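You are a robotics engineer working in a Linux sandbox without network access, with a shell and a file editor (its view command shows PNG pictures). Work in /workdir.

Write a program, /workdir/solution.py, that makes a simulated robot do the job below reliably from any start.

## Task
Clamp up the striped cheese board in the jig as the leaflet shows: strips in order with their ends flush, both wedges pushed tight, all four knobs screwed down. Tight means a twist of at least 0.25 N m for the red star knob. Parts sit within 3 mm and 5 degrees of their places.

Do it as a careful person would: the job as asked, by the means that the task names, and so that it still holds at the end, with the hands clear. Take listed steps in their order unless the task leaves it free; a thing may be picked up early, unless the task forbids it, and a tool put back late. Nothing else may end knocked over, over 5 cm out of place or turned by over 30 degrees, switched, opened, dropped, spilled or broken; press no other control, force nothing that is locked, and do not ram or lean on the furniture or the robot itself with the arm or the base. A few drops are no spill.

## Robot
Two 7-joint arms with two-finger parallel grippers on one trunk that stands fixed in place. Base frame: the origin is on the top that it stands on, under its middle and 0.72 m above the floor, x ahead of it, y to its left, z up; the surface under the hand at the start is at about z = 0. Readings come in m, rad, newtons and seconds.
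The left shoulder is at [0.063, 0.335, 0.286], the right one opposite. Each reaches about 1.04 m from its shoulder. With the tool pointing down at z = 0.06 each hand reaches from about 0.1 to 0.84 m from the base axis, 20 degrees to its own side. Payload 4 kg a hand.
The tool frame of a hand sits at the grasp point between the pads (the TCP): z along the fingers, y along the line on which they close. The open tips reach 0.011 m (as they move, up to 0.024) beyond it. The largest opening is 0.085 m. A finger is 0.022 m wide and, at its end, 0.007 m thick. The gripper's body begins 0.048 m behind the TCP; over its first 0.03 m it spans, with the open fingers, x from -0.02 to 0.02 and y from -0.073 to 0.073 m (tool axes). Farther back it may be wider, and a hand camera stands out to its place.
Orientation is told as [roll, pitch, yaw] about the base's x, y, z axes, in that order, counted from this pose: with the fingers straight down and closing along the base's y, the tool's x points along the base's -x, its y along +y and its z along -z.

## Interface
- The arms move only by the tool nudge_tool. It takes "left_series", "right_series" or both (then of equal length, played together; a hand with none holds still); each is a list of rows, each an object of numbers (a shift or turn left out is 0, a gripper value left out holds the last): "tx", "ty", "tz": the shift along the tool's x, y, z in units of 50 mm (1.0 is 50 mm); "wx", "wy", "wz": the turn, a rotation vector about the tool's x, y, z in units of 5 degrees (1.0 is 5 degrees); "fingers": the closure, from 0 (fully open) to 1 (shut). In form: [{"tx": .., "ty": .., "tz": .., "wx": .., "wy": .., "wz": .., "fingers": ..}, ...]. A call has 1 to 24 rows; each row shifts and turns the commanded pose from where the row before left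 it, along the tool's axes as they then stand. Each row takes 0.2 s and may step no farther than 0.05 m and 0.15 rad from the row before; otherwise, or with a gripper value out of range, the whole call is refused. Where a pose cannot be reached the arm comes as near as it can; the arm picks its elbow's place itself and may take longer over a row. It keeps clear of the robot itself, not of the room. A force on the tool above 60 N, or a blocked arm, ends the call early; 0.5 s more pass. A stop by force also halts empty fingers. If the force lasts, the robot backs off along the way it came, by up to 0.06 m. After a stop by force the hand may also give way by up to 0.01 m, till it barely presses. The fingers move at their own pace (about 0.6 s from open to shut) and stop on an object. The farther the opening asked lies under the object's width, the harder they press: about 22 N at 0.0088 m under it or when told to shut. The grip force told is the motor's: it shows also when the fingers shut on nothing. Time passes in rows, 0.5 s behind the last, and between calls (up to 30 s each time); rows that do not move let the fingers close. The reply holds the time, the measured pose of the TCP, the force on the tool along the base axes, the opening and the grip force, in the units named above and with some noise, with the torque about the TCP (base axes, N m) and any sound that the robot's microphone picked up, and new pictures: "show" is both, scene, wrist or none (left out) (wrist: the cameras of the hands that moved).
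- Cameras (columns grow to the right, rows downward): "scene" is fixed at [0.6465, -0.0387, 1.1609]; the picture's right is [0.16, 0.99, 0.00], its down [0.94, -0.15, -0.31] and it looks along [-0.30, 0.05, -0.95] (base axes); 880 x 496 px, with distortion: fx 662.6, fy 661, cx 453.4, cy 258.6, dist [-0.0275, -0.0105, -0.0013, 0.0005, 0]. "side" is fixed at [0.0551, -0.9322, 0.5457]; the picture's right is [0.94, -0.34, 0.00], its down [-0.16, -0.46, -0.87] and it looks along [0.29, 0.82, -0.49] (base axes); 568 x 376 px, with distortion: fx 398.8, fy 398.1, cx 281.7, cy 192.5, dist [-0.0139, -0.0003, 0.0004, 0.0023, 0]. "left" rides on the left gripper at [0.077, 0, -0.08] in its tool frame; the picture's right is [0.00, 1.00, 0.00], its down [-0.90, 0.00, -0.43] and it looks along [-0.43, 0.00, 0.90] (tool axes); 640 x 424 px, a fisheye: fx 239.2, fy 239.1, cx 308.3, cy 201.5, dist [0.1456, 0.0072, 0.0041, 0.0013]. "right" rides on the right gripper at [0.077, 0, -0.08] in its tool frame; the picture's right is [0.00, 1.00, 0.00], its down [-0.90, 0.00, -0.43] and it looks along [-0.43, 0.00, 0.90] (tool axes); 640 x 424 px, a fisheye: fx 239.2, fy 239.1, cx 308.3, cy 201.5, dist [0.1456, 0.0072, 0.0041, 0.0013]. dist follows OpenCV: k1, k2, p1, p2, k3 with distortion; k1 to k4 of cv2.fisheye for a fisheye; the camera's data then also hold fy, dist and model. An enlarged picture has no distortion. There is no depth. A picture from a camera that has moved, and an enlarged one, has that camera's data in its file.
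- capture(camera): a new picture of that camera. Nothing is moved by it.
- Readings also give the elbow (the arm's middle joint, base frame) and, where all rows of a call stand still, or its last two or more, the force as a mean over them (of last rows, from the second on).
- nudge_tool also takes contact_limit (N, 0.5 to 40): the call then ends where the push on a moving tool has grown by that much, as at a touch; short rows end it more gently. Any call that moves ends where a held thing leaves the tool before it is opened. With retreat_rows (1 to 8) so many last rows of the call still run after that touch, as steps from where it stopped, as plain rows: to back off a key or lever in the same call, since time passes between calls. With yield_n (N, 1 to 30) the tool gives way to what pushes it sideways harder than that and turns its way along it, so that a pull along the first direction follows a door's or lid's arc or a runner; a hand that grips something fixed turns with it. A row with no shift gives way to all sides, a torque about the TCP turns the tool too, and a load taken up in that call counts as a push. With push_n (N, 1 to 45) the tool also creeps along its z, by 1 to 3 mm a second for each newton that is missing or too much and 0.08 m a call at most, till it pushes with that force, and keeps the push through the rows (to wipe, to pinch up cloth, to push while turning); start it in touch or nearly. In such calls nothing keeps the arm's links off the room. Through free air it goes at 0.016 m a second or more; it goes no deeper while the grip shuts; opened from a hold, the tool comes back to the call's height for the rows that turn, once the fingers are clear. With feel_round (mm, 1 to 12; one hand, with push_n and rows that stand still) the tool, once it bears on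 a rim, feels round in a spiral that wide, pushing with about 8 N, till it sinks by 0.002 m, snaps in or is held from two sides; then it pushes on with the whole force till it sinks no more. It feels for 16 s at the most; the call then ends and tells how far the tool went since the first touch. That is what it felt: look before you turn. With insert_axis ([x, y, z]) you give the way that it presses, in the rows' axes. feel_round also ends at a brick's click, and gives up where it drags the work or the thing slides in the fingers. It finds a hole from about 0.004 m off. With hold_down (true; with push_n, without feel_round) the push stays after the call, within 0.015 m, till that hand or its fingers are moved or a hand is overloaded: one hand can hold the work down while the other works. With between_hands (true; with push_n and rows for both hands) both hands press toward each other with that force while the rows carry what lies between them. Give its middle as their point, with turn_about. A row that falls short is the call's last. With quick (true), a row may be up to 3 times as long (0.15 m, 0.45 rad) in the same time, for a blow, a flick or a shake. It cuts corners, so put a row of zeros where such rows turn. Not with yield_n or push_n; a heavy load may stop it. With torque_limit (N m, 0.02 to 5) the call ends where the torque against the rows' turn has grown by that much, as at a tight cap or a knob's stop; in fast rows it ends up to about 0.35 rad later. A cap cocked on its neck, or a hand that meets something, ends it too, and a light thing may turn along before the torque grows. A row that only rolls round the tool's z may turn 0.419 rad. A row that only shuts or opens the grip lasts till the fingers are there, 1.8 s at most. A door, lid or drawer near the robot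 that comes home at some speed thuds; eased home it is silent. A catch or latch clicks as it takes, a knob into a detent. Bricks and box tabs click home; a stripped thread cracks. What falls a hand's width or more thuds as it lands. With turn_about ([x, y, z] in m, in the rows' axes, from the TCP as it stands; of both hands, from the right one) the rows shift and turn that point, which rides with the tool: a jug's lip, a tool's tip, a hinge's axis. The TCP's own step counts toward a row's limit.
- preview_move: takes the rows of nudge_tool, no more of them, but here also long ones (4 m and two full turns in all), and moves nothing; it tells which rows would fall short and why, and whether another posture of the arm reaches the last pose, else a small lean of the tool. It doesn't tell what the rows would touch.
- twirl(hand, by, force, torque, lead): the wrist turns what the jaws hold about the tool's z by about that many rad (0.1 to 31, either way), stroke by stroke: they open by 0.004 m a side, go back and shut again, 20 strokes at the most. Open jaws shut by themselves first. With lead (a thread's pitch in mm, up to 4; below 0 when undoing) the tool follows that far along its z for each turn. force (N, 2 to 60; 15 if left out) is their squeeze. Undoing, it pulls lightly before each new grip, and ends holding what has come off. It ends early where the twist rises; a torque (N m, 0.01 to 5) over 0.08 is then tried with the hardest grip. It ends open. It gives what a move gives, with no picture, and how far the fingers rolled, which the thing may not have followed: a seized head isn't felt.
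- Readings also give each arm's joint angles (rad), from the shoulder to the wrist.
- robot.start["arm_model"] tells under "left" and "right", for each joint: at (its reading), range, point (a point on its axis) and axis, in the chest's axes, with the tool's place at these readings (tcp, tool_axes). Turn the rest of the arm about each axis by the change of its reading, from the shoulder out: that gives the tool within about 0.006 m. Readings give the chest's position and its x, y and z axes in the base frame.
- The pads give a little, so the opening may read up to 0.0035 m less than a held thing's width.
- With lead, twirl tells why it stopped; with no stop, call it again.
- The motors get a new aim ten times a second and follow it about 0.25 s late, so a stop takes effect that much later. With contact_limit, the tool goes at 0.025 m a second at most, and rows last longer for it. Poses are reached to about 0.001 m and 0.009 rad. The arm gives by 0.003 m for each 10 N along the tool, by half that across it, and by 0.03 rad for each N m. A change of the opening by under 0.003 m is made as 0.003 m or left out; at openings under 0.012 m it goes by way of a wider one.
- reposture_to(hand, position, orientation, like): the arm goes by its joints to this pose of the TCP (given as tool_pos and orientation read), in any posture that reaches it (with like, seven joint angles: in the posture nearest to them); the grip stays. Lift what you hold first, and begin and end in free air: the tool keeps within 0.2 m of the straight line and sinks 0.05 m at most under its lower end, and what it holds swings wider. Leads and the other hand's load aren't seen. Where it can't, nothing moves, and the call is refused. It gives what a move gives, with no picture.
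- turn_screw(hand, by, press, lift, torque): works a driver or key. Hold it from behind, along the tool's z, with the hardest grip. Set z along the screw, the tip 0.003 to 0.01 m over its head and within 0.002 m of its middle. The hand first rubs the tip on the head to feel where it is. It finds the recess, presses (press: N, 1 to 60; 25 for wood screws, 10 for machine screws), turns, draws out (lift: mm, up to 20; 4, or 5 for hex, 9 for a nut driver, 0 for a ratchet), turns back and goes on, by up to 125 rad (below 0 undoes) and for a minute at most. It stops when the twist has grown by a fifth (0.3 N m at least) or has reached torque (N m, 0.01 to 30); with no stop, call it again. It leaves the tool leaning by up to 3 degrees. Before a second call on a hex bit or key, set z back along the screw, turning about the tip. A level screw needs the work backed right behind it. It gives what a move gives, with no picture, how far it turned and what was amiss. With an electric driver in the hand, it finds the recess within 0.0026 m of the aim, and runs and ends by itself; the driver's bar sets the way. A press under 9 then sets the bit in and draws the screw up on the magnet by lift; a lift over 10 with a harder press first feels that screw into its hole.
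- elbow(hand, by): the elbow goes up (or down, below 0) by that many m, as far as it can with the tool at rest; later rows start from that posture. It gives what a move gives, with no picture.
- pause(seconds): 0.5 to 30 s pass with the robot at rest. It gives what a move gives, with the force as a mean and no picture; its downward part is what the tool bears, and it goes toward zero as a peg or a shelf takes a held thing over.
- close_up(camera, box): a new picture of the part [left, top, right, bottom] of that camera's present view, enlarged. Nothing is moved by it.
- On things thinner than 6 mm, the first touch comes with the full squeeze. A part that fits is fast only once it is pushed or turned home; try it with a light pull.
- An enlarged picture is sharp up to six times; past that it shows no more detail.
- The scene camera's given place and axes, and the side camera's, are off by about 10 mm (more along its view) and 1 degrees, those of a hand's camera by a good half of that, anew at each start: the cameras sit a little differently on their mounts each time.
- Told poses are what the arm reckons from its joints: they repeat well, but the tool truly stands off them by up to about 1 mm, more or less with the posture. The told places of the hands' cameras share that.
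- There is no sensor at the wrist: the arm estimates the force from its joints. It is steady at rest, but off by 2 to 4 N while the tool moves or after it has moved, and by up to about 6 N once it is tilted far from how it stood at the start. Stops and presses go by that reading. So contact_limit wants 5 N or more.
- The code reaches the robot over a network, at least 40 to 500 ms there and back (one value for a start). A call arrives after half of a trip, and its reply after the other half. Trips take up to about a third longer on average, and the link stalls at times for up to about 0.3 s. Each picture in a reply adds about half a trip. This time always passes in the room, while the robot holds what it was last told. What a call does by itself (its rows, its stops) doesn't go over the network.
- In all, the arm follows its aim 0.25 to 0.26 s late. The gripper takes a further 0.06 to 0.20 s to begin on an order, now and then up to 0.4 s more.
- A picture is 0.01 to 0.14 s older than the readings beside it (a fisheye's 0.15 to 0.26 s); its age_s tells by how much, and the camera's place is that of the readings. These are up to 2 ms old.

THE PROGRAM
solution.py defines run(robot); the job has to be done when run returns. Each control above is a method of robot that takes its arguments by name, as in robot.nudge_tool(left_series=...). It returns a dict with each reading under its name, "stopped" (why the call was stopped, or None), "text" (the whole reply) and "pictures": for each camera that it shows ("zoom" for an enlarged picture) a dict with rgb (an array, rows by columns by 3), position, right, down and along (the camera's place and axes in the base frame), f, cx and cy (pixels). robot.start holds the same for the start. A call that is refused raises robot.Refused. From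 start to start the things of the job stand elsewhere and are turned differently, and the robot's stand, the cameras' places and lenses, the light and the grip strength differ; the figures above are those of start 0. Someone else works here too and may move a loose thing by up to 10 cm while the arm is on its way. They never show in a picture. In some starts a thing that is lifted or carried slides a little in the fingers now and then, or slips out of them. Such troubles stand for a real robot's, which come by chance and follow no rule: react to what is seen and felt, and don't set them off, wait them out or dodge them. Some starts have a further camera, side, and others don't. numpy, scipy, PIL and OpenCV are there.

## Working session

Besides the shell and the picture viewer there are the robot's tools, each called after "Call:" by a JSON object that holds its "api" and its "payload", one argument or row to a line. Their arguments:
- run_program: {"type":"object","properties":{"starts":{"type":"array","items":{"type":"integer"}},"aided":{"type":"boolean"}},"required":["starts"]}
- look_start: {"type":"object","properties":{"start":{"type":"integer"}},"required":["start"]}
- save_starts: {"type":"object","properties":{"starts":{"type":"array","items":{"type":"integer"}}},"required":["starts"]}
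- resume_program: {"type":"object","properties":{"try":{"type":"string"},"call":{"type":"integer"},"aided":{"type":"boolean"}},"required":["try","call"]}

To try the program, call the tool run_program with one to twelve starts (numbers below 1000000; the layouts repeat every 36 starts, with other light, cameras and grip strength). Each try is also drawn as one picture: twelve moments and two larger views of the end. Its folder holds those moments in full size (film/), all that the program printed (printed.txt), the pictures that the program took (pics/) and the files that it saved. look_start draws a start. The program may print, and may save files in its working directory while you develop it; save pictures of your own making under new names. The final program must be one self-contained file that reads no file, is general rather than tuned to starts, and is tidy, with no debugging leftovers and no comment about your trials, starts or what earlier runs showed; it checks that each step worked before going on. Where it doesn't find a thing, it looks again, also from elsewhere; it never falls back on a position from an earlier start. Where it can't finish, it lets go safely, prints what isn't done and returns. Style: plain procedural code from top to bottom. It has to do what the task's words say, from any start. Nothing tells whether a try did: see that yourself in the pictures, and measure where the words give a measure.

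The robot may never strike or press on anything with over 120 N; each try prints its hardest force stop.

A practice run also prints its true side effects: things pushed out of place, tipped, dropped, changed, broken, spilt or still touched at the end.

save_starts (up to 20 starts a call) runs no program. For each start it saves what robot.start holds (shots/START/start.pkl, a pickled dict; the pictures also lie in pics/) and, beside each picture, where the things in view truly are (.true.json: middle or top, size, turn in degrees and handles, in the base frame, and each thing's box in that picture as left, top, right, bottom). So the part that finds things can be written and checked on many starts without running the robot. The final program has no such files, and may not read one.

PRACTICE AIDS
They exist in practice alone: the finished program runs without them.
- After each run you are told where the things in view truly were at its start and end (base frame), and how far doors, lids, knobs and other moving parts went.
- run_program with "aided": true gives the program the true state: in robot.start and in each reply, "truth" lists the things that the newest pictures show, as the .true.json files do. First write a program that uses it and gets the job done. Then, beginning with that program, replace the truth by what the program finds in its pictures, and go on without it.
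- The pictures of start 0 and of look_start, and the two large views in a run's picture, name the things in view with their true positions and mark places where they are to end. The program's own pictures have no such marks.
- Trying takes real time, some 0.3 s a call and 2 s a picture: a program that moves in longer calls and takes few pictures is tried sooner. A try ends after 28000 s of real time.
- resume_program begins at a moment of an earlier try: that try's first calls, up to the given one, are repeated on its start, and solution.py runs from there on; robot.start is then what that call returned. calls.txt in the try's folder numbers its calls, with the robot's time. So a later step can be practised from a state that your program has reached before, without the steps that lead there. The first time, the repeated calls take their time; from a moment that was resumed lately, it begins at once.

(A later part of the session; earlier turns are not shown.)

Call:
{"api": "run_program", "payload": {
  "starts": [96,97,98,99,100,101,102,103,104,105,106,107]
}}

```text
start 96: the program ran to its end; ended at 1642 s after 890 calls; force stops 0; side effects: none; picture: runs/048_start96/film.png
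truly, at the start (base frame, m): walnut strip middle [0.326, 0.35, 0.016], turned -87.0 degrees; maple strip middle [0.346, -0.163, 0.016], turned 107.0 degrees; padauk strip middle [0.239, 0.302, 0.014], turned -98.0 degrees; maple strip middle [0.267, -0.499, 0.01], turned 84.0 degrees; walnut strip middle [0.317, 0.461, 0.016], turned 95.0 degrees; cherry strip middle [0.307, -0.237, 0.016], turned 97.0 degrees; walnut strip middle [0.314, 0.205, 0.016], turned -88.0 degrees; maple strip middle [0.322, 0.399, 0.016], turned -96.0 degrees; padauk strip middle [0.277, -0.346, 0.016], turned -92.0 degrees; maple strip middle [0.321, 0.257, 0.016], turned -92.0 degrees; walnut strip middle [0.34, -0.292, 0.016], turned -85.0 degrees; pressure bar middle [0.468, -0.403, 0.009], turned 3.0 degrees; yellow wedge middle [0.454, -0.237, 0.016], turned -61.0 degrees; clamping caul middle [0.482, 0.043, 0.012], turned -90.0 degrees; yellow wedge middle [0.246, -0.42, 0.016], turned -101.0 degrees; clamping caul middle [0.569, -0.357, 0.012], turned -90.0 degrees
truly, at the end (base frame, m): walnut strip middle [0.348, 0.023, 0.028], turned -90.0 degrees; maple strip middle [0.348, -0.02, 0.028], turned 90.0 degrees; padauk strip middle [0.348, 0.096, 0.028], turned -90.0 degrees; maple strip middle [0.348, 0.008, 0.028], turned 90.0 degrees; walnut strip middle [0.348, -0.035, 0.028], turned 90.0 degrees; cherry strip middle [0.348, 0.045, 0.028], turned 90.0 degrees; walnut strip middle [0.348, 0.125, 0.028], turned -90.0 degrees; maple strip middle [0.348, 0.11, 0.028], turned -90.0 degrees; padauk strip middle [0.348, -0.006, 0.028], turned -90.0 degrees; maple strip middle [0.348, 0.082, 0.028], turned -90.0 degrees; walnut strip middle [0.348, 0.067, 0.028], turned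 -90.0 degrees; pressure bar middle [0.347, -0.051, 0.027], turned 90.0 degrees; yellow wedge middle [0.322, -0.068, 0.034], turned -85.0 degrees; clamping caul middle [0.283, 0.02, 0.049], turned -90.0 degrees; yellow wedge middle [0.374, -0.068, 0.034], turned 84.0 degrees; clamping caul middle [0.415, 0.02, 0.049], turned 90.0 degrees
The board is clamped up.

start 97: the program ran to its end; ended at 2479 s after 1174 calls; force stops 0; side effects: none; picture: runs/048_start97/film.png
truly, at the start (base frame, m): walnut strip middle [0.331, 0.348, 0.016], turned -88.0 degrees; maple strip middle [0.324, -0.162, 0.016], turned -88.0 degrees; padauk strip middle [0.336, 0.31, 0.016], turned -89.0 degrees; maple strip middle [0.316, -0.372, 0.016], turned -93.0 degrees; walnut strip middle [0.333, 0.444, 0.016], turned -89.0 degrees; cherry strip middle [0.345, -0.267, 0.016], turned 72.0 degrees; walnut strip middle [0.586, 0.331, 0.01], turned 117.0 degrees; maple strip middle [0.345, 0.407, 0.016], turned -86.0 degrees; padauk strip middle [0.346, -0.337, 0.016], turned -92.0 degrees; maple strip middle [0.305, 0.237, 0.016], turned 119.0 degrees; walnut strip middle [0.344, -0.512, 0.01], turned -113.0 degrees; pressure bar middle [0.349, -0.421, 0.015], turned -89.0 degrees; yellow wedge middle [0.496, -0.166, 0.016], turned -51.0 degrees; clamping caul middle [0.488, 0.109, 0.012], turned 87.0 degrees; yellow wedge middle [0.506, -0.325, 0.016], turned -6.0 degrees; clamping caul middle [0.596, -0.448, 0.012], turned 80.0 degrees
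truly, at the end (base frame, m): walnut strip middle [0.348, 0.067, 0.028], turned -90.0 degrees; maple strip middle [0.348, 0.008, 0.028], turned -90.0 degrees; padauk strip middle [0.348, 0.096, 0.028], turned -90.0 degrees; maple strip middle [0.348, -0.02, 0.028], turned -90.0 degrees; walnut strip middle [0.348, 0.023, 0.028], turned -90.0 degrees; cherry strip middle [0.348, 0.045, 0.028], turned 90.0 degrees; walnut strip middle [0.348, -0.035, 0.028], turned 90.0 degrees; maple strip middle [0.348, 0.082, 0.028], turned -90.0 degrees; padauk strip middle [0.348, -0.006, 0.028], turned -90.0 degrees; maple strip middle [0.348, 0.11, 0.028], turned -90.0 degrees; walnut strip middle [0.348, 0.125, 0.028], turned -90.0 degrees; pressure bar middle [0.348, -0.051, 0.027], turned -90.0 degrees; yellow wedge middle [0.321, -0.068, 0.034], turned -85.0 degrees; clamping caul middle [0.282, 0.02, 0.049], turned 90.0 degrees; yellow wedge middle [0.374, -0.068, 0.034], turned 85.0 degrees; clamping caul middle [0.414, 0.02, 0.049], turned -90.0 degrees
The board is clamped up.

start 98: the program ran to its end; ended at 2222 s after 1003 calls; force stops 0; side effects: none; picture: runs/048_start98/film.png
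truly, at the start (base frame, m): walnut strip middle [0.34, 0.394, 0.016], turned 68.0 degrees; maple strip middle [0.343, -0.166, 0.016], turned -92.0 degrees; padauk strip middle [0.26, 0.325, 0.015], turned 83.0 degrees; maple strip middle [0.322, -0.328, 0.016], turned -95.0 degrees; walnut strip middle [0.382, 0.493, 0.007], turned -83.0 degrees; cherry strip middle [0.301, -0.25, 0.016], turned -76.0 degrees; walnut strip middle [0.272, 0.207, 0.015], turned -100.0 degrees; maple strip middle [0.632, 0.372, 0.01], turned -68.0 degrees; padauk strip middle [0.443, -0.415, 0.01], turned -177.0 degrees; maple strip middle [0.281, 0.276, 0.016], turned -95.0 degrees; walnut strip middle [0.625, -0.347, 0.01], turned 161.0 degrees; pressure bar middle [0.233, -0.44, 0.009], turned 175.0 degrees; yellow wedge middle [0.484, -0.376, 0.016], turned -177.0 degrees; clamping caul middle [0.51, 0.015, 0.012], turned -92.0 degrees; yellow wedge middle [0.479, -0.195, 0.016], turned 162.0 degrees; clamping caul middle [0.555, -0.363, 0.012], turned -87.0 degrees
truly, at the end (base frame, m): walnut strip middle [0.348, 0.125, 0.028], turned 90.0 degrees; maple strip middle [0.348, 0.082, 0.028], turned 90.0 degrees; padauk strip middle [0.347, -0.006, 0.028], turned 90.0 degrees; maple strip middle [0.347, 0.008, 0.028], turned -90.0 degrees; walnut strip middle [0.348, -0.035, 0.028], turned 90.0 degrees; cherry strip middle [0.347, 0.045, 0.028], turned 90.0 degrees; walnut strip middle [0.347, 0.023, 0.028], turned 90.0 degrees; maple strip middle [0.348, 0.11, 0.028], turned -90.0 degrees; padauk strip middle [0.348, 0.096, 0.028], turned -90.0 degrees; maple strip middle [0.347, -0.02, 0.028], turned -90.0 degrees; walnut strip middle [0.348, 0.067, 0.028], turned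 -90.0 degrees; pressure bar middle [0.349, -0.051, 0.027], turned -90.0 degrees; yellow wedge middle [0.322, -0.068, 0.034], turned -84.0 degrees; clamping caul middle [0.282, 0.02, 0.049], turned 90.0 degrees; yellow wedge middle [0.374, -0.068, 0.034], turned 85.0 degrees; clamping caul middle [0.413, 0.02, 0.049], turned 90.0 degrees
The board is clamped up.

start 99: the program ran to its end; ended at 3151 s after 1508 calls; force stops 0; side effects: none; picture: runs/048_start99/film.png
truly, at the start (base frame, m): walnut strip middle [0.353, 0.245, 0.016], turned 87.0 degrees; maple strip middle [0.344, -0.159, 0.016], turned -89.0 degrees; padauk strip middle [0.323, 0.299, 0.016], turned -78.0 degrees; maple strip middle [0.268, -0.393, 0.015], turned -108.0 degrees; walnut strip middle [0.221, 0.443, 0.013], turned -80.0 degrees; cherry strip middle [0.422, -0.228, 0.014], turned -86.0 degrees; walnut strip middle [0.513, 0.368, 0.01], turned 3.0 degrees; maple strip middle [0.323, 0.369, 0.016], turned -104.0 degrees; padauk strip middle [0.336, -0.332, 0.016], turned -91.0 degrees; maple strip middle [0.314, 0.196, 0.014], turned 80.0 degrees; walnut strip middle [0.222, -0.275, 0.013], turned -105.0 degrees; pressure bar middle [0.341, -0.479, 0.009], turned -99.0 degrees; yellow wedge middle [0.553, -0.263, 0.016], turned -140.0 degrees; clamping caul middle [0.494, -0.015, 0.012], turned -94.0 degrees; yellow wedge middle [0.618, -0.26, 0.016], turned 175.0 degrees; clamping caul middle [0.551, -0.418, 0.012], turned 44.0 degrees
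truly, at the end (base frame, m): walnut strip middle [0.348, 0.125, 0.028], turned 90.0 degrees; maple strip middle [0.347, -0.02, 0.028], turned -90.0 degrees; padauk strip middle [0.348, 0.096, 0.028], turned -90.0 degrees; maple strip middle [0.348, 0.082, 0.028], turned -90.0 degrees; walnut strip middle [0.348, -0.035, 0.028], turned -90.0 degrees; cherry strip middle [0.348, 0.045, 0.028], turned -90.0 degrees; walnut strip middle [0.348, 0.067, 0.028], turned 90.0 degrees; maple strip middle [0.348, 0.11, 0.028], turned -90.0 degrees; padauk strip middle [0.348, -0.006, 0.028], turned -90.0 degrees; maple strip middle [0.348, 0.008, 0.028], turned 90.0 degrees; walnut strip middle [0.348, 0.023, 0.028], turned -90.0 degrees; pressure bar middle [0.347, -0.051, 0.027], turned -90.0 degrees; yellow wedge middle [0.322, -0.068, 0.034], turned -85.0 degrees; clamping caul middle [0.282, 0.02, 0.049], turned -90.0 degrees; yellow wedge middle [0.373, -0.068, 0.034], turned 85.0 degrees; clamping caul middle [0.415, 0.021, 0.049], turned 90.0 degrees
The board is clamped up.

start 100: the program ran to its end; ended at 2095 s after 1045 calls; force stops 0; side effects: none; picture: runs/048_start100/film.png
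truly, at the start (base frame, m): walnut strip middle [0.31, 0.439, 0.016], turned 89.0 degrees; maple strip middle [0.368, -0.165, 0.016], turned 83.0 degrees; padauk strip middle [0.331, 0.331, 0.016], turned -87.0 degrees; maple strip middle [0.339, -0.509, 0.01], turned 80.0 degrees; walnut strip middle [0.278, 0.49, 0.007], turned -89.0 degrees; cherry strip middle [0.347, -0.227, 0.016], turned -93.0 degrees; walnut strip middle [0.326, 0.213, 0.016], turned -97.0 degrees; maple strip middle [0.344, 0.4, 0.016], turned -89.0 degrees; padauk strip middle [0.351, -0.33, 0.016], turned -96.0 degrees; maple strip middle [0.32, 0.265, 0.016], turned -95.0 degrees; walnut strip middle [0.336, -0.279, 0.016], turned -92.0 degrees; pressure bar middle [0.411, -0.386, 0.014], turned -85.0 degrees; yellow wedge middle [0.653, -0.297, 0.016], turned 0.0 degrees; clamping caul middle [0.487, 0.085, 0.012], turned -82.0 degrees; yellow wedge middle [0.212, -0.368, 0.016], turned 24.0 degrees; clamping caul middle [0.534, -0.31, 0.012], turned -89.0 degrees
truly, at the end (base frame, m): walnut strip middle [0.348, 0.023, 0.028], turned 90.0 degrees; maple strip middle [0.348, 0.008, 0.028], turned 90.0 degrees; padauk strip middle [0.348, 0.096, 0.028], turned -90.0 degrees; maple strip middle [0.348, 0.11, 0.028], turned 90.0 degrees; walnut strip middle [0.348, -0.035, 0.028], turned 90.0 degrees; cherry strip middle [0.348, 0.045, 0.028], turned -90.0 degrees; walnut strip middle [0.348, 0.067, 0.028], turned -90.0 degrees; maple strip middle [0.348, -0.02, 0.028], turned -90.0 degrees; padauk strip middle [0.348, -0.006, 0.028], turned 90.0 degrees; maple strip middle [0.348, 0.082, 0.028], turned -90.0 degrees; walnut strip middle [0.348, 0.125, 0.028], turned -90.0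 degrees; pressure bar middle [0.348, -0.051, 0.027], turned 90.0 degrees; yellow wedge middle [0.322, -0.068, 0.034], turned -85.0 degrees; clamping caul middle [0.282, 0.02, 0.049], turned -90.0 degrees; yellow wedge middle [0.374, -0.068, 0.034], turned 85.0 degrees; clamping caul middle [0.415, 0.02, 0.049], turned 90.0 degrees
The board is clamped up.

start 101: the program ran to its end; ended at 1669 s after 896 calls; force stops 0; side effects: none; picture: runs/048_start101/film.png
truly, at the start (base frame, m): walnut strip middle [0.332, 0.856, 0.016], turned -91.0 degrees; maple strip middle [0.252, 0.34, 0.014], turned -103.0 degrees; padauk strip middle [0.335, 0.818, 0.016], turned -91.0 degrees; maple strip middle [0.155, 0.16, 0.01], turned -111.0 degrees; walnut strip middle [0.316, 0.96, 0.016], turned -78.0 degrees; cherry strip middle [0.34, 0.266, 0.016], turned -86.0 degrees; walnut strip middle [0.32, 0.702, 0.016], turned -89.0 degrees; maple strip middle [0.253, 0.907, 0.014], turned -94.0 degrees; padauk strip middle [0.34, 0.15, 0.016], turned -81.0 degrees; maple strip middle [0.324, 0.759, 0.016], turned -84.0 degrees; walnut strip middle [0.338, 0.205, 0.016], turned -92.0 degrees; pressure bar middle [0.298, -0.007, 0.009], turned -110.0 degrees; yellow wedge middle [0.407, -0.037, 0.016], turned 10.0 degrees; clamping caul middle [0.484, 0.52, 0.012], turned -88.0 degrees; yellow wedge middle [0.632, 0.239, 0.016], turned -74.0 degrees; clamping caul middle [0.571, 0.096, 0.012], turned -141.0 degrees
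truly, at the end (base frame, m): walnut strip middle [0.347, 0.567, 0.028], turned 90.0 degrees; maple strip middle [0.347, 0.508, 0.028], turned -90.0 degrees; padauk strip middle [0.347, 0.494, 0.028], turned 90.0 degrees; maple strip middle [0.348, 0.48, 0.028], turned -90.0 degrees; walnut strip middle [0.346, 0.465, 0.028], turned 90.0 degrees; cherry strip middle [0.347, 0.545, 0.028], turned -90.0 degrees; walnut strip middle [0.347, 0.523, 0.028], turned 90.0 degrees; maple strip middle [0.347, 0.582, 0.028], turned -90.0 degrees; padauk strip middle [0.347, 0.596, 0.028], turned -90.0 degrees; maple strip middle [0.348, 0.61, 0.028], turned 90.0 degrees; walnut strip middle [0.348, 0.625, 0.028], turned -90.0 degrees; pressure bar middle [0.348, 0.449, 0.027], turned -90.0 degrees; yellow wedge middle [0.322, 0.432, 0.034], turned -85.0 degrees; clamping caul middle [0.414, 0.52, 0.049], turned 90.0 degrees; yellow wedge middle [0.375, 0.432, 0.034], turned 85.0 degrees; clamping caul middle [0.281, 0.519, 0.049], turned 90.0 degrees
The board is clamped up.

start 102: the program ran to its end; ended at 1738 s after 914 calls; force stops 0; side effects: none; picture: runs/048_start102/film.png
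truly, at the start (base frame, m): walnut strip middle [0.233, 0.348, 0.013], turned -81.0 degrees; maple strip middle [0.167, -0.1, 0.01], turned 44.0 degrees; padauk strip middle [0.315, 0.301, 0.016], turned -89.0 degrees; maple strip middle [0.235, -0.372, 0.013], turned -93.0 degrees; walnut strip middle [0.449, 0.364, 0.01], turned 1.0 degrees; cherry strip middle [0.327, -0.21, 0.016], turned -87.0 degrees; walnut strip middle [0.247, 0.207, 0.014], turned -74.0 degrees; maple strip middle [0.391, 0.487, 0.01], turned 85.0 degrees; padauk strip middle [0.435, -0.334, 0.013], turned -87.0 degrees; maple strip middle [0.327, 0.268, 0.016], turned -90.0 degrees; walnut strip middle [0.34, -0.255, 0.016], turned -89.0 degrees; pressure bar middle [0.259, -0.458, 0.014], turned -85.0 degrees; yellow wedge middle [0.493, -0.237, 0.016], turned -122.0 degrees; clamping caul middle [0.482, 0.047, 0.012], turned -89.0 degrees; yellow wedge middle [0.282, -0.525, 0.016], turned 86.0 degrees; clamping caul middle [0.591, -0.359, 0.012], turned 78.0 degrees
truly, at the end (base frame, m): walnut strip middle [0.348, -0.035, 0.028], turned -90.0 degrees; maple strip middle [0.347, 0.008, 0.028], turned 90.0 degrees; padauk strip middle [0.347, -0.006, 0.028], turned -90.0 degrees; maple strip middle [0.348, 0.082, 0.028], turned -90.0 degrees; walnut strip middle [0.348, 0.125, 0.028], turned 90.0 degrees; cherry strip middle [0.347, 0.045, 0.028], turned -90.0 degrees; walnut strip middle [0.347, 0.067, 0.028], turned 90.0 degrees; maple strip middle [0.348, 0.11, 0.028], turned 90.0 degrees; padauk strip middle [0.348, 0.096, 0.028], turned -90.0 degrees; maple strip middle [0.348, -0.02, 0.028], turned -90.0 degrees; walnut strip middle [0.347, 0.023, 0.028], turned -90.0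 degrees; pressure bar middle [0.347, -0.051, 0.027], turned -90.0 degrees; yellow wedge middle [0.322, -0.068, 0.034], turned -85.0 degrees; clamping caul middle [0.282, 0.02, 0.049], turned -90.0 degrees; yellow wedge middle [0.375, -0.068, 0.034], turned 85.0 degrees; clamping caul middle [0.414, 0.02, 0.049], turned -90.0 degrees
The board is clamped up.

start 103: the program ran to its end; ended at 1838 s after 904 calls; force stops 0; side effects: none; picture: runs/048_start103/film.png
truly, at the start (base frame, m): walnut strip middle [0.338, 0.394, 0.016], turned -89.0 degrees; maple strip middle [0.34, -0.107, 0.016], turned -91.0 degrees; padauk strip middle [0.348, 0.35, 0.016], turned -87.0 degrees; maple strip middle [0.449, -0.349, 0.01], turned -172.0 degrees; walnut strip middle [0.339, 0.518, 0.013], turned 116.0 degrees; cherry strip middle [0.316, -0.175, 0.016], turned -88.0 degrees; walnut strip middle [0.3, 0.259, 0.015], turned -111.0 degrees; maple strip middle [0.336, 0.44, 0.016], turned -92.0 degrees; padauk strip middle [0.665, -0.235, 0.01], turned 39.0 degrees; maple strip middle [0.288, 0.315, 0.016], turned -89.0 degrees; walnut strip middle [0.279, -0.279, 0.016], turned 124.0 degrees; pressure bar middle [0.328, -0.378, 0.015], turned -90.0 degrees; yellow wedge middle [0.471, -0.169, 0.016], turned -175.0 degrees; clamping caul middle [0.476, 0.061, 0.012], turned 89.0 degrees; yellow wedge middle [0.195, -0.383, 0.016], turned -114.0 degrees; clamping caul middle [0.536, -0.302, 0.012], turned -82.0 degrees
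truly, at the end (base frame, m): walnut strip middle [0.348, 0.175, 0.028], turned -90.0 degrees; maple strip middle [0.348, 0.03, 0.028], turned -90.0 degrees; padauk strip middle [0.348, 0.044, 0.028], turned -90.0 degrees; maple strip middle [0.348, 0.132, 0.028], turned -90.0 degrees; walnut strip middle [0.348, 0.117, 0.028], turned 90.0 degrees; cherry strip middle [0.348, 0.095, 0.028], turned -90.0 degrees; walnut strip middle [0.348, 0.073, 0.028], turned -90.0 degrees; maple strip middle [0.348, 0.16, 0.028], turned -90.0 degrees; padauk strip middle [0.348, 0.146, 0.028], turned 90.0 degrees; maple strip middle [0.348, 0.058, 0.028], turned -90.0 degrees; walnut strip middle [0.348, 0.015, 0.028], turned -90.0 degrees; pressure bar middle [0.348, -0.001, 0.027], turned -90.0 degrees; yellow wedge middle [0.323, -0.018, 0.034], turned -85.0 degrees; clamping caul middle [0.283, 0.069, 0.049], turned -90.0 degrees; yellow wedge middle [0.375, -0.018, 0.034], turned 85.0 degrees; clamping caul middle [0.415, 0.07, 0.049], turned 90.0 degrees
The board is clamped up.

start 104: the program ran to its end; ended at 1856 s after 842 calls; force stops 0; side effects: none; picture: runs/048_start104/film.png
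truly, at the start (base frame, m): walnut strip middle [0.336, 0.352, 0.016], turned -85.0 degrees; maple strip middle [0.464, -0.307, 0.01], turned 5.0 degrees; padauk strip middle [0.328, 0.301, 0.016], turned -94.0 degrees; maple strip middle [0.252, -0.395, 0.014], turned -83.0 degrees; walnut strip middle [0.342, 0.465, 0.016], turned -96.0 degrees; cherry strip middle [0.343, -0.215, 0.016], turned -100.0 degrees; walnut strip middle [0.255, 0.209, 0.014], turned -88.0 degrees; maple strip middle [0.333, 0.399, 0.016], turned -89.0 degrees; padauk strip middle [0.316, -0.336, 0.016], turned -93.0 degrees; maple strip middle [0.342, 0.257, 0.016], turned -87.0 degrees; walnut strip middle [0.325, -0.275, 0.016], turned -93.0 degrees; pressure bar middle [0.393, -0.47, 0.009], turned -87.0 degrees; yellow wedge middle [0.597, -0.339, 0.016], turned 20.0 degrees; clamping caul middle [0.493, 0.02, 0.012], turned -87.0 degrees; yellow wedge middle [0.605, -0.255, 0.016], turned -15.0 degrees; clamping caul middle [0.527, -0.361, 0.012], turned -93.0 degrees
truly, at the end (base frame, m): walnut strip middle [0.348, 0.067, 0.028], turned -90.0 degrees; maple strip middle [0.348, 0.008, 0.028], turned 90.0 degrees; padauk strip middle [0.348, 0.096, 0.028], turned -90.0 degrees; maple strip middle [0.348, -0.02, 0.028], turned -90.0 degrees; walnut strip middle [0.348, 0.023, 0.028], turned -90.0 degrees; cherry strip middle [0.348, 0.045, 0.028], turned -90.0 degrees; walnut strip middle [0.348, -0.035, 0.028], turned 90.0 degrees; maple strip middle [0.348, 0.082, 0.028], turned -90.0 degrees; padauk strip middle [0.348, -0.006, 0.028], turned -90.0 degrees; maple strip middle [0.348, 0.11, 0.028], turned -90.0 degrees; walnut strip middle [0.348, 0.125, 0.028],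 turned -90.0 degrees; pressure bar middle [0.348, -0.051, 0.027], turned -90.0 degrees; yellow wedge middle [0.321, -0.068, 0.034], turned -85.0 degrees; clamping caul middle [0.414, 0.02, 0.049], turned -90.0 degrees; yellow wedge middle [0.375, -0.068, 0.034], turned 85.0 degrees; clamping caul middle [0.282, 0.021, 0.049], turned 90.0 degrees
The board is clamped up.

start 105: the program ran to its end; ended at 1799 s after 903 calls; force stops 0; side effects: none; picture: runs/048_start105/film.png
truly, at the start (base frame, m): walnut strip middle [0.52, 0.526, 0.01], turned -89.0 degrees; maple strip middle [0.14, -0.062, 0.01], turned 102.0 degrees; padauk strip middle [0.223, 0.301, 0.013], turned -91.0 degrees; maple strip middle [0.298, -0.351, 0.015], turned 66.0 degrees; walnut strip middle [0.333, 0.494, 0.016], turned -89.0 degrees; cherry strip middle [0.331, -0.162, 0.016], turned -92.0 degrees; walnut strip middle [0.274, 0.254, 0.015], turned -90.0 degrees; maple strip middle [0.49, 0.444, 0.01], turned -98.0 degrees; padauk strip middle [0.347, -0.279, 0.016], turned -93.0 degrees; maple strip middle [0.171, 0.409, 0.01], turned 86.0 degrees; walnut strip middle [0.337, -0.219, 0.016], turned -97.0 degrees; pressure bar middle [0.371, -0.454, 0.009], turned -105.0 degrees; yellow wedge middle [0.645, -0.23, 0.016], turned 65.0 degrees; clamping caul middle [0.48, 0.052, 0.012], turned -93.0 degrees; yellow wedge middle [0.469, -0.367, 0.016], turned -93.0 degrees; clamping caul middle [0.531, -0.286, 0.012], turned -89.0 degrees
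truly, at the end (base frame, m): walnut strip middle [0.348, 0.073, 0.028], turned -90.0 degrees; maple strip middle [0.348, 0.16, 0.028], turned 90.0 degrees; padauk strip middle [0.348, 0.044, 0.028], turned -90.0 degrees; maple strip middle [0.348, 0.058, 0.028], turned 90.0 degrees; walnut strip middle [0.348, 0.175, 0.028], turned -90.0 degrees; cherry strip middle [0.348, 0.095, 0.028], turned -90.0 degrees; walnut strip middle [0.348, 0.015, 0.028], turned -90.0 degrees; maple strip middle [0.348, 0.132, 0.028], turned -90.0 degrees; padauk strip middle [0.348, 0.146, 0.028], turned -90.0 degrees; maple strip middle [0.348, 0.03, 0.028], turned 90.0 degrees; walnut strip middle [0.348, 0.117, 0.028], turned -90.0 degrees; pressure bar middle [0.347, -0.001, 0.027], turned -90.0 degrees; yellow wedge middle [0.323, -0.018, 0.034], turned -85.0 degrees; clamping caul middle [0.283, 0.07, 0.049], turned 90.0 degrees; yellow wedge middle [0.374, -0.018, 0.034], turned 85.0 degrees; clamping caul middle [0.413, 0.07, 0.049], turned 90.0 degrees
The board is clamped up.

start 106: the program ran to its end; ended at 1716 s after 904 calls; force stops 0; side effects: none; picture: runs/048_start106/film.png
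truly, at the start (base frame, m): walnut strip middle [0.151, 0.961, 0.01], turned 106.0 degrees; maple strip middle [0.309, 0.303, 0.016], turned -61.0 degrees; padauk strip middle [0.323, 0.813, 0.016], turned -93.0 degrees; maple strip middle [0.336, 0.148, 0.016], turned -73.0 degrees; walnut strip middle [0.345, 0.955, 0.016], turned -85.0 degrees; cherry strip middle [0.453, 0.107, 0.01], turned 3.0 degrees; walnut strip middle [0.328, 0.707, 0.016], turned -82.0 degrees; maple strip middle [0.345, 0.885, 0.016], turned -95.0 degrees; padauk strip middle [0.161, 0.074, 0.01], turned -102.0 degrees; maple strip middle [0.386, 0.753, 0.016], turned -90.0 degrees; walnut strip middle [0.314, 0.233, 0.016], turned -89.0 degrees; pressure bar middle [0.356, -0.024, 0.009], turned -109.0 degrees; yellow wedge middle [0.647, 0.24, 0.016], turned 137.0 degrees; clamping caul middle [0.5, 0.498, 0.012], turned -83.0 degrees; yellow wedge middle [0.445, 0.235, 0.016], turned 29.0 degrees; clamping caul middle [0.54, 0.145, 0.012], turned -97.0 degrees
truly, at the end (base frame, m): walnut strip middle [0.348, 0.523, 0.028], turned -90.0 degrees; maple strip middle [0.348, 0.48, 0.028], turned -90.0 degrees; padauk strip middle [0.348, 0.494, 0.028], turned -90.0 degrees; maple strip middle [0.347, 0.61, 0.028], turned 90.0 degrees; walnut strip middle [0.348, 0.465, 0.028], turned 90.0 degrees; cherry strip middle [0.348, 0.545, 0.028], turned 90.0 degrees; walnut strip middle [0.347, 0.625, 0.028], turned 90.0 degrees; maple strip middle [0.347, 0.582, 0.028], turned -90.0 degrees; padauk strip middle [0.347, 0.596, 0.028], turned -90.0 degrees; maple strip middle [0.348, 0.508, 0.028], turned 90.0 degrees; walnut strip middle [0.348, 0.567, 0.028], turned -90.0 degrees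; pressure bar middle [0.347, 0.449, 0.027], turned -90.0 degrees; yellow wedge middle [0.374, 0.432, 0.034], turned 85.0 degrees; clamping caul middle [0.414, 0.52, 0.049], turned -90.0 degrees; yellow wedge middle [0.322, 0.432, 0.034], turned -85.0 degrees; clamping caul middle [0.282, 0.519, 0.049], turned 90.0 degrees
The board is clamped up.

start 107: the program ran to its end; ended at 1731 s after 943 calls; force stops 0; side effects: none; picture: runs/048_start107/film.png
truly, at the start (base frame, m): walnut strip middle [0.281, 0.183, 0.01], turned 93.0 degrees; maple strip middle [0.344, -0.144, 0.01], turned -90.0 degrees; padauk strip middle [0.222, 0.355, 0.013], turned 74.0 degrees; maple strip middle [0.343, -0.513, 0.01], turned -120.0 degrees; walnut strip middle [0.583, 0.396, 0.01], turned -175.0 degrees; cherry strip middle [0.251, -0.195, 0.014], turned -92.0 degrees; walnut strip middle [0.326, 0.222, 0.016], turned -93.0 degrees; maple strip middle [0.241, 0.416, 0.014], turned -82.0 degrees; padauk strip middle [0.356, -0.399, 0.016], turned -93.0 degrees; maple strip middle [0.323, 0.285, 0.016], turned -101.0 degrees; walnut strip middle [0.646, -0.293, 0.01], turned -179.0 degrees; pressure bar middle [0.333, -0.43, 0.015], turned -90.0 degrees; yellow wedge middle [0.195, -0.264, 0.016], turned 121.0 degrees; clamping caul middle [0.5, -0.002, 0.012], turned 84.0 degrees; yellow wedge middle [0.563, -0.251, 0.016], turned -153.0 degrees; clamping caul middle [0.498, -0.317, 0.012], turned -86.0 degrees
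truly, at the end (base frame, m): walnut strip middle [0.348, -0.035, 0.028], turned 90.0 degrees; maple strip middle [0.347, -0.02, 0.028], turned -90.0 degrees; padauk strip middle [0.348, 0.096, 0.028], turned 90.0 degrees; maple strip middle [0.348, 0.082, 0.028], turned -90.0 degrees; walnut strip middle [0.348, 0.125, 0.028], turned -90.0 degrees; cherry strip middle [0.347, 0.045, 0.028], turned -90.0 degrees; walnut strip middle [0.347, 0.023, 0.028], turned -90.0 degrees; maple strip middle [0.347, 0.008, 0.028], turned -90.0 degrees; padauk strip middle [0.347, -0.006, 0.028], turned -90.0 degrees; maple strip middle [0.348, 0.11, 0.028], turned -90.0 degrees; walnut strip middle [0.348, 0.067, 0.028], turned -90.0 degrees; pressure bar middle [0.349, -0.051, 0.027], turned -90.0 degrees; yellow wedge middle [0.374, -0.069, 0.034], turned 84.0 degrees; clamping caul middle [0.282, 0.02, 0.049], turned 90.0 degrees; yellow wedge middle [0.322, -0.068, 0.034], turned -85.0 degrees; clamping caul middle [0.415, 0.021, 0.049], turned 90.0 degrees
The board is clamped up.
```

```bash
cd /workdir && cmp solution.py final_v2.py && cmp solution.py runs/048_start96/solution.py && python - <<'EOF'
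from PIL import Image,ImageDraw
import glob,numpy as np,cv2
M=Image.new('RGB',(4*420,3*300))
for i,s in enumerate(range(96,108)):
    im=Image.open(sorted(glob.glob(f'runs/048_start{s}/film/*'))[-1]).convert('RGB')
    a=np.float32(im);red=cv2.blur(np.float32((a[...,0]>1.7*a[...,1])&(a[...,0]>70)),(91,91))
    y,x=np.unravel_index(red.argmax(),red.shape)
    c=im.crop((x-140,y-100,x+140,y+100)).resize((420,300),Image.LANCZOS);ImageDraw.Draw(c).text((3,3),str(s),fill=(255,255,0));M.paste(c,(i%4*420,i//4*300))
M.save('v/a.png')
# the last three pictures of each knob in the final check
M=Image.new('RGB',(12*140,12*110))
for i,s in enumerate(range(96,108)):
    fs=sorted(glob.glob(f'runs/048_start{s}/pics/*_zoom.png'),key=lambda f:int(f.split('/')[-1].split('_')[0]))[-12:]
    for k,f in enumerate(fs):
        c=Image.open(f).convert('RGB').crop((170,390,470,626)).resize((140,110),Image.LANCZOS);ImageDraw.Draw(c).text((2,2),'%d/%s'%(s,f.split('/')[-1].split('_')[0]),fill=(255,255,0));M.paste(c,(k*140,i*110))
M.save('v/b.png')
EOF
for s in $(seq 96 107); do echo "== $s"; grep close_up runs/048_start$s/calls.txt | awk 'BEGIN{p=0;n=0}{d=$1-p;p=$1; if(d<=2||((d==4||d==5||d==7)&&n>5&&n<24&&($1<70||n<11))){n++}else{ if(n>5)printf "[SURVEY] "; n=0; printf "%s ",$1}}END{print ""}'; done
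```

```text
== 96
6 [SURVEY] 70 77 92 95 102 117 122 129 144 149 156 171 176 183 198 201 208 223 228 235 250 255 262 277 280 287 302 305 312 327 332 339 351 359 364 371 383 388 400 [SURVEY] 434 441 454 462 474 477 480 488 493 498 505 510 513 520 552 555 558 562 566 570 583 590 622 625 628 632 636 640 653 660 692 695 698 702 706 710 723 730 762 765 768 772 776 780 796 800 804 820 824 828 844 848 852 868 872 876 
== 97
6 [SURVEY] 70 77 92 98 106 121 124 131 146 149 156 171 174 186 [SURVEY] 220 227 242 247 254 269 274 281 296 301 308 323 326 333 348 351 358 373 380 [SURVEY] 418 [SURVEY] 456 [SURVEY] 494 [SURVEY] 532 [SURVEY] 570 [SURVEY] 614 [SURVEY] 648 655 667 675 680 687 699 704 711 724 731 743 746 749 757 762 767 774 782 785 792 824 827 830 834 838 842 855 862 894 897 900 904 908 912 925 932 964 967 970 974 978 982 995 1002 1034 1037 1040 1044 1048 1052 1071 1075 1079 1098 1102 1106 1125 1129 1133 1152 1156 1160 
== 98
6 [SURVEY] 70 77 92 95 102 117 122 129 144 150 157 172 177 189 [SURVEY] 223 230 239 [SURVEY] 278 286 289 296 311 317 325 340 343 350 365 368 375 390 393 400 415 420 428 439 451 459 462 469 481 484 491 502 509 523 526 529 537 542 545 553 558 563 570 602 605 608 611 615 619 632 639 671 674 677 681 685 689 702 709 742 745 748 752 756 769 804 [SURVEY] 838 845 877 880 883 887 891 895 911 915 919 935 939 943 959 963 966 982 986 989 
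== 99
6 [SURVEY] 70 77 92 95 102 117 120 127 142 147 154 169 174 181 196 201 208 223 228 235 250 255 258 265 280 283 294 [SURVEY] 328 339 [SURVEY] 373 381 392 407 412 419 434 439 446 458 466 471 478 490 494 501 512 524 [SURVEY] 558 571 [SURVEY] 605 622 [SURVEY] 656 663 675 678 681 688 699 710 [SURVEY] 744 751 [SURVEY] 785 791 794 801 813 816 821 829 838 888 [SURVEY] 922 929 935 940 947 955 972 979 1012 1015 1018 1022 1026 1030 1043 1050 1082 1085 1088 1091 1094 1097 1110 1117 1149 1152 1155 1159 1162 1165 1178 1185 1218 1221 1224 1227 1230 1233 1236 1239 1242 1245 1262 [SURVEY] 1296 1313 [SURVEY] 1347 1354 1386 1389 1392 1395 1399 1402 1418 1422 1425 1441 1444 1447 1463 1466 1470 1486 1489 1493 
== 100
6 [SURVEY] 70 77 92 95 102 117 122 129 144 147 154 169 172 179 194 199 206 221 226 233 248 253 260 275 278 289 [SURVEY] 323 331 342 357 360 372 [SURVEY] 406 413 428 432 440 451 460 467 480 [SURVEY] 514 521 533 541 546 554 566 570 578 593 600 611 614 617 625 630 635 642 647 664 671 703 706 709 713 717 730 737 769 772 775 779 782 786 799 806 838 841 844 848 852 856 869 882 889 921 924 927 931 935 939 955 959 963 979 982 985 1001 1004 1008 1024 1027 1031 
== 101
6 [SURVEY] 50 62 69 84 88 96 111 114 121 136 139 146 161 164 172 187 190 197 212 215 222 237 240 247 262 266 273 288 293 298 305 320 323 331 343 346 353 365 368 375 389 402 409 422 425 428 431 434 437 440 443 446 454 459 476 484 489 506 513 545 548 551 555 559 563 576 583 615 618 621 625 629 633 646 653 685 688 691 695 699 703 716 729 736 768 771 774 778 782 786 802 806 810 826 830 834 850 854 858 874 878 882 
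== 102
6 [SURVEY] 70 77 92 95 102 117 122 129 144 147 154 169 172 180 195 198 205 220 223 230 245 250 253 260 275 278 285 300 303 306 313 328 333 340 352 360 363 370 382 390 393 400 412 424 [SURVEY] 458 465 476 492 495 499 507 512 517 524 529 547 554 586 589 592 596 600 604 617 624 656 659 662 666 670 683 690 722 725 728 732 736 749 756 788 791 794 798 802 806 822 826 830 846 849 853 869 873 876 892 896 900 
== 103
6 [SURVEY] 70 77 92 95 102 117 122 129 144 147 154 169 174 181 196 201 208 223 228 235 250 255 262 277 282 289 304 309 316 331 336 343 355 363 368 375 387 390 397 409 421 [SURVEY] 455 463 477 480 483 491 497 502 510 521 528 534 539 546 578 581 584 588 592 595 608 615 647 650 653 656 659 662 675 683 715 718 721 725 728 741 748 781 784 787 790 793 797 813 817 821 837 840 844 860 863 867 883 886 890 
== 104
6 [SURVEY] 70 77 92 97 104 119 122 129 144 147 154 169 172 179 194 199 206 221 226 233 248 253 260 275 278 285 300 303 310 325 329 337 349 357 360 367 379 382 390 401 408 422 425 430 437 442 447 454 460 465 472 504 507 510 514 518 522 535 542 574 577 580 584 588 592 605 612 644 647 650 654 658 662 675 682 714 717 720 724 728 732 748 752 756 772 776 780 796 800 804 820 824 828 
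== 105
6 [SURVEY] 70 77 92 97 104 119 122 129 144 149 156 171 176 183 198 201 208 223 228 235 250 255 262 277 280 287 302 307 314 329 334 341 353 361 369 372 379 391 394 402 414 422 436 439 442 450 456 461 469 474 477 489 [SURVEY] 523 530 562 565 568 572 576 580 593 600 633 636 639 643 647 651 664 671 704 707 710 714 718 722 736 743 775 778 781 785 789 793 809 813 817 833 837 841 857 861 865 881 885 889 
== 106
6 [SURVEY] 50 62 70 85 89 96 111 114 121 136 139 146 161 164 171 186 189 196 211 214 222 237 240 248 263 266 273 288 291 298 313 316 323 335 343 346 353 365 368 375 390 398 410 418 421 429 432 435 443 447 455 458 461 469 472 475 483 487 490 493 500 507 510 517 524 527 534 566 569 572 575 579 583 596 603 635 638 641 645 648 651 664 671 704 707 710 713 716 719 732 745 752 784 787 790 794 797 800 816 819 823 839 842 846 862 865 868 884 887 890 
== 107
6 [SURVEY] 70 77 92 95 102 117 122 129 144 147 154 169 173 180 195 200 207 222 225 232 247 250 253 260 275 280 290 297 312 324 331 346 351 358 370 378 381 388 400 404 416 [SURVEY] 450 457 470 477 491 505 508 511 519 526 531 538 543 560 567 599 602 605 609 613 617 630 637 669 672 675 679 683 687 700 707 739 742 745 749 753 757 770 777 809 812 815 819 823 827 843 847 851 870 874 878 897 901 905 921 925 929 
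```

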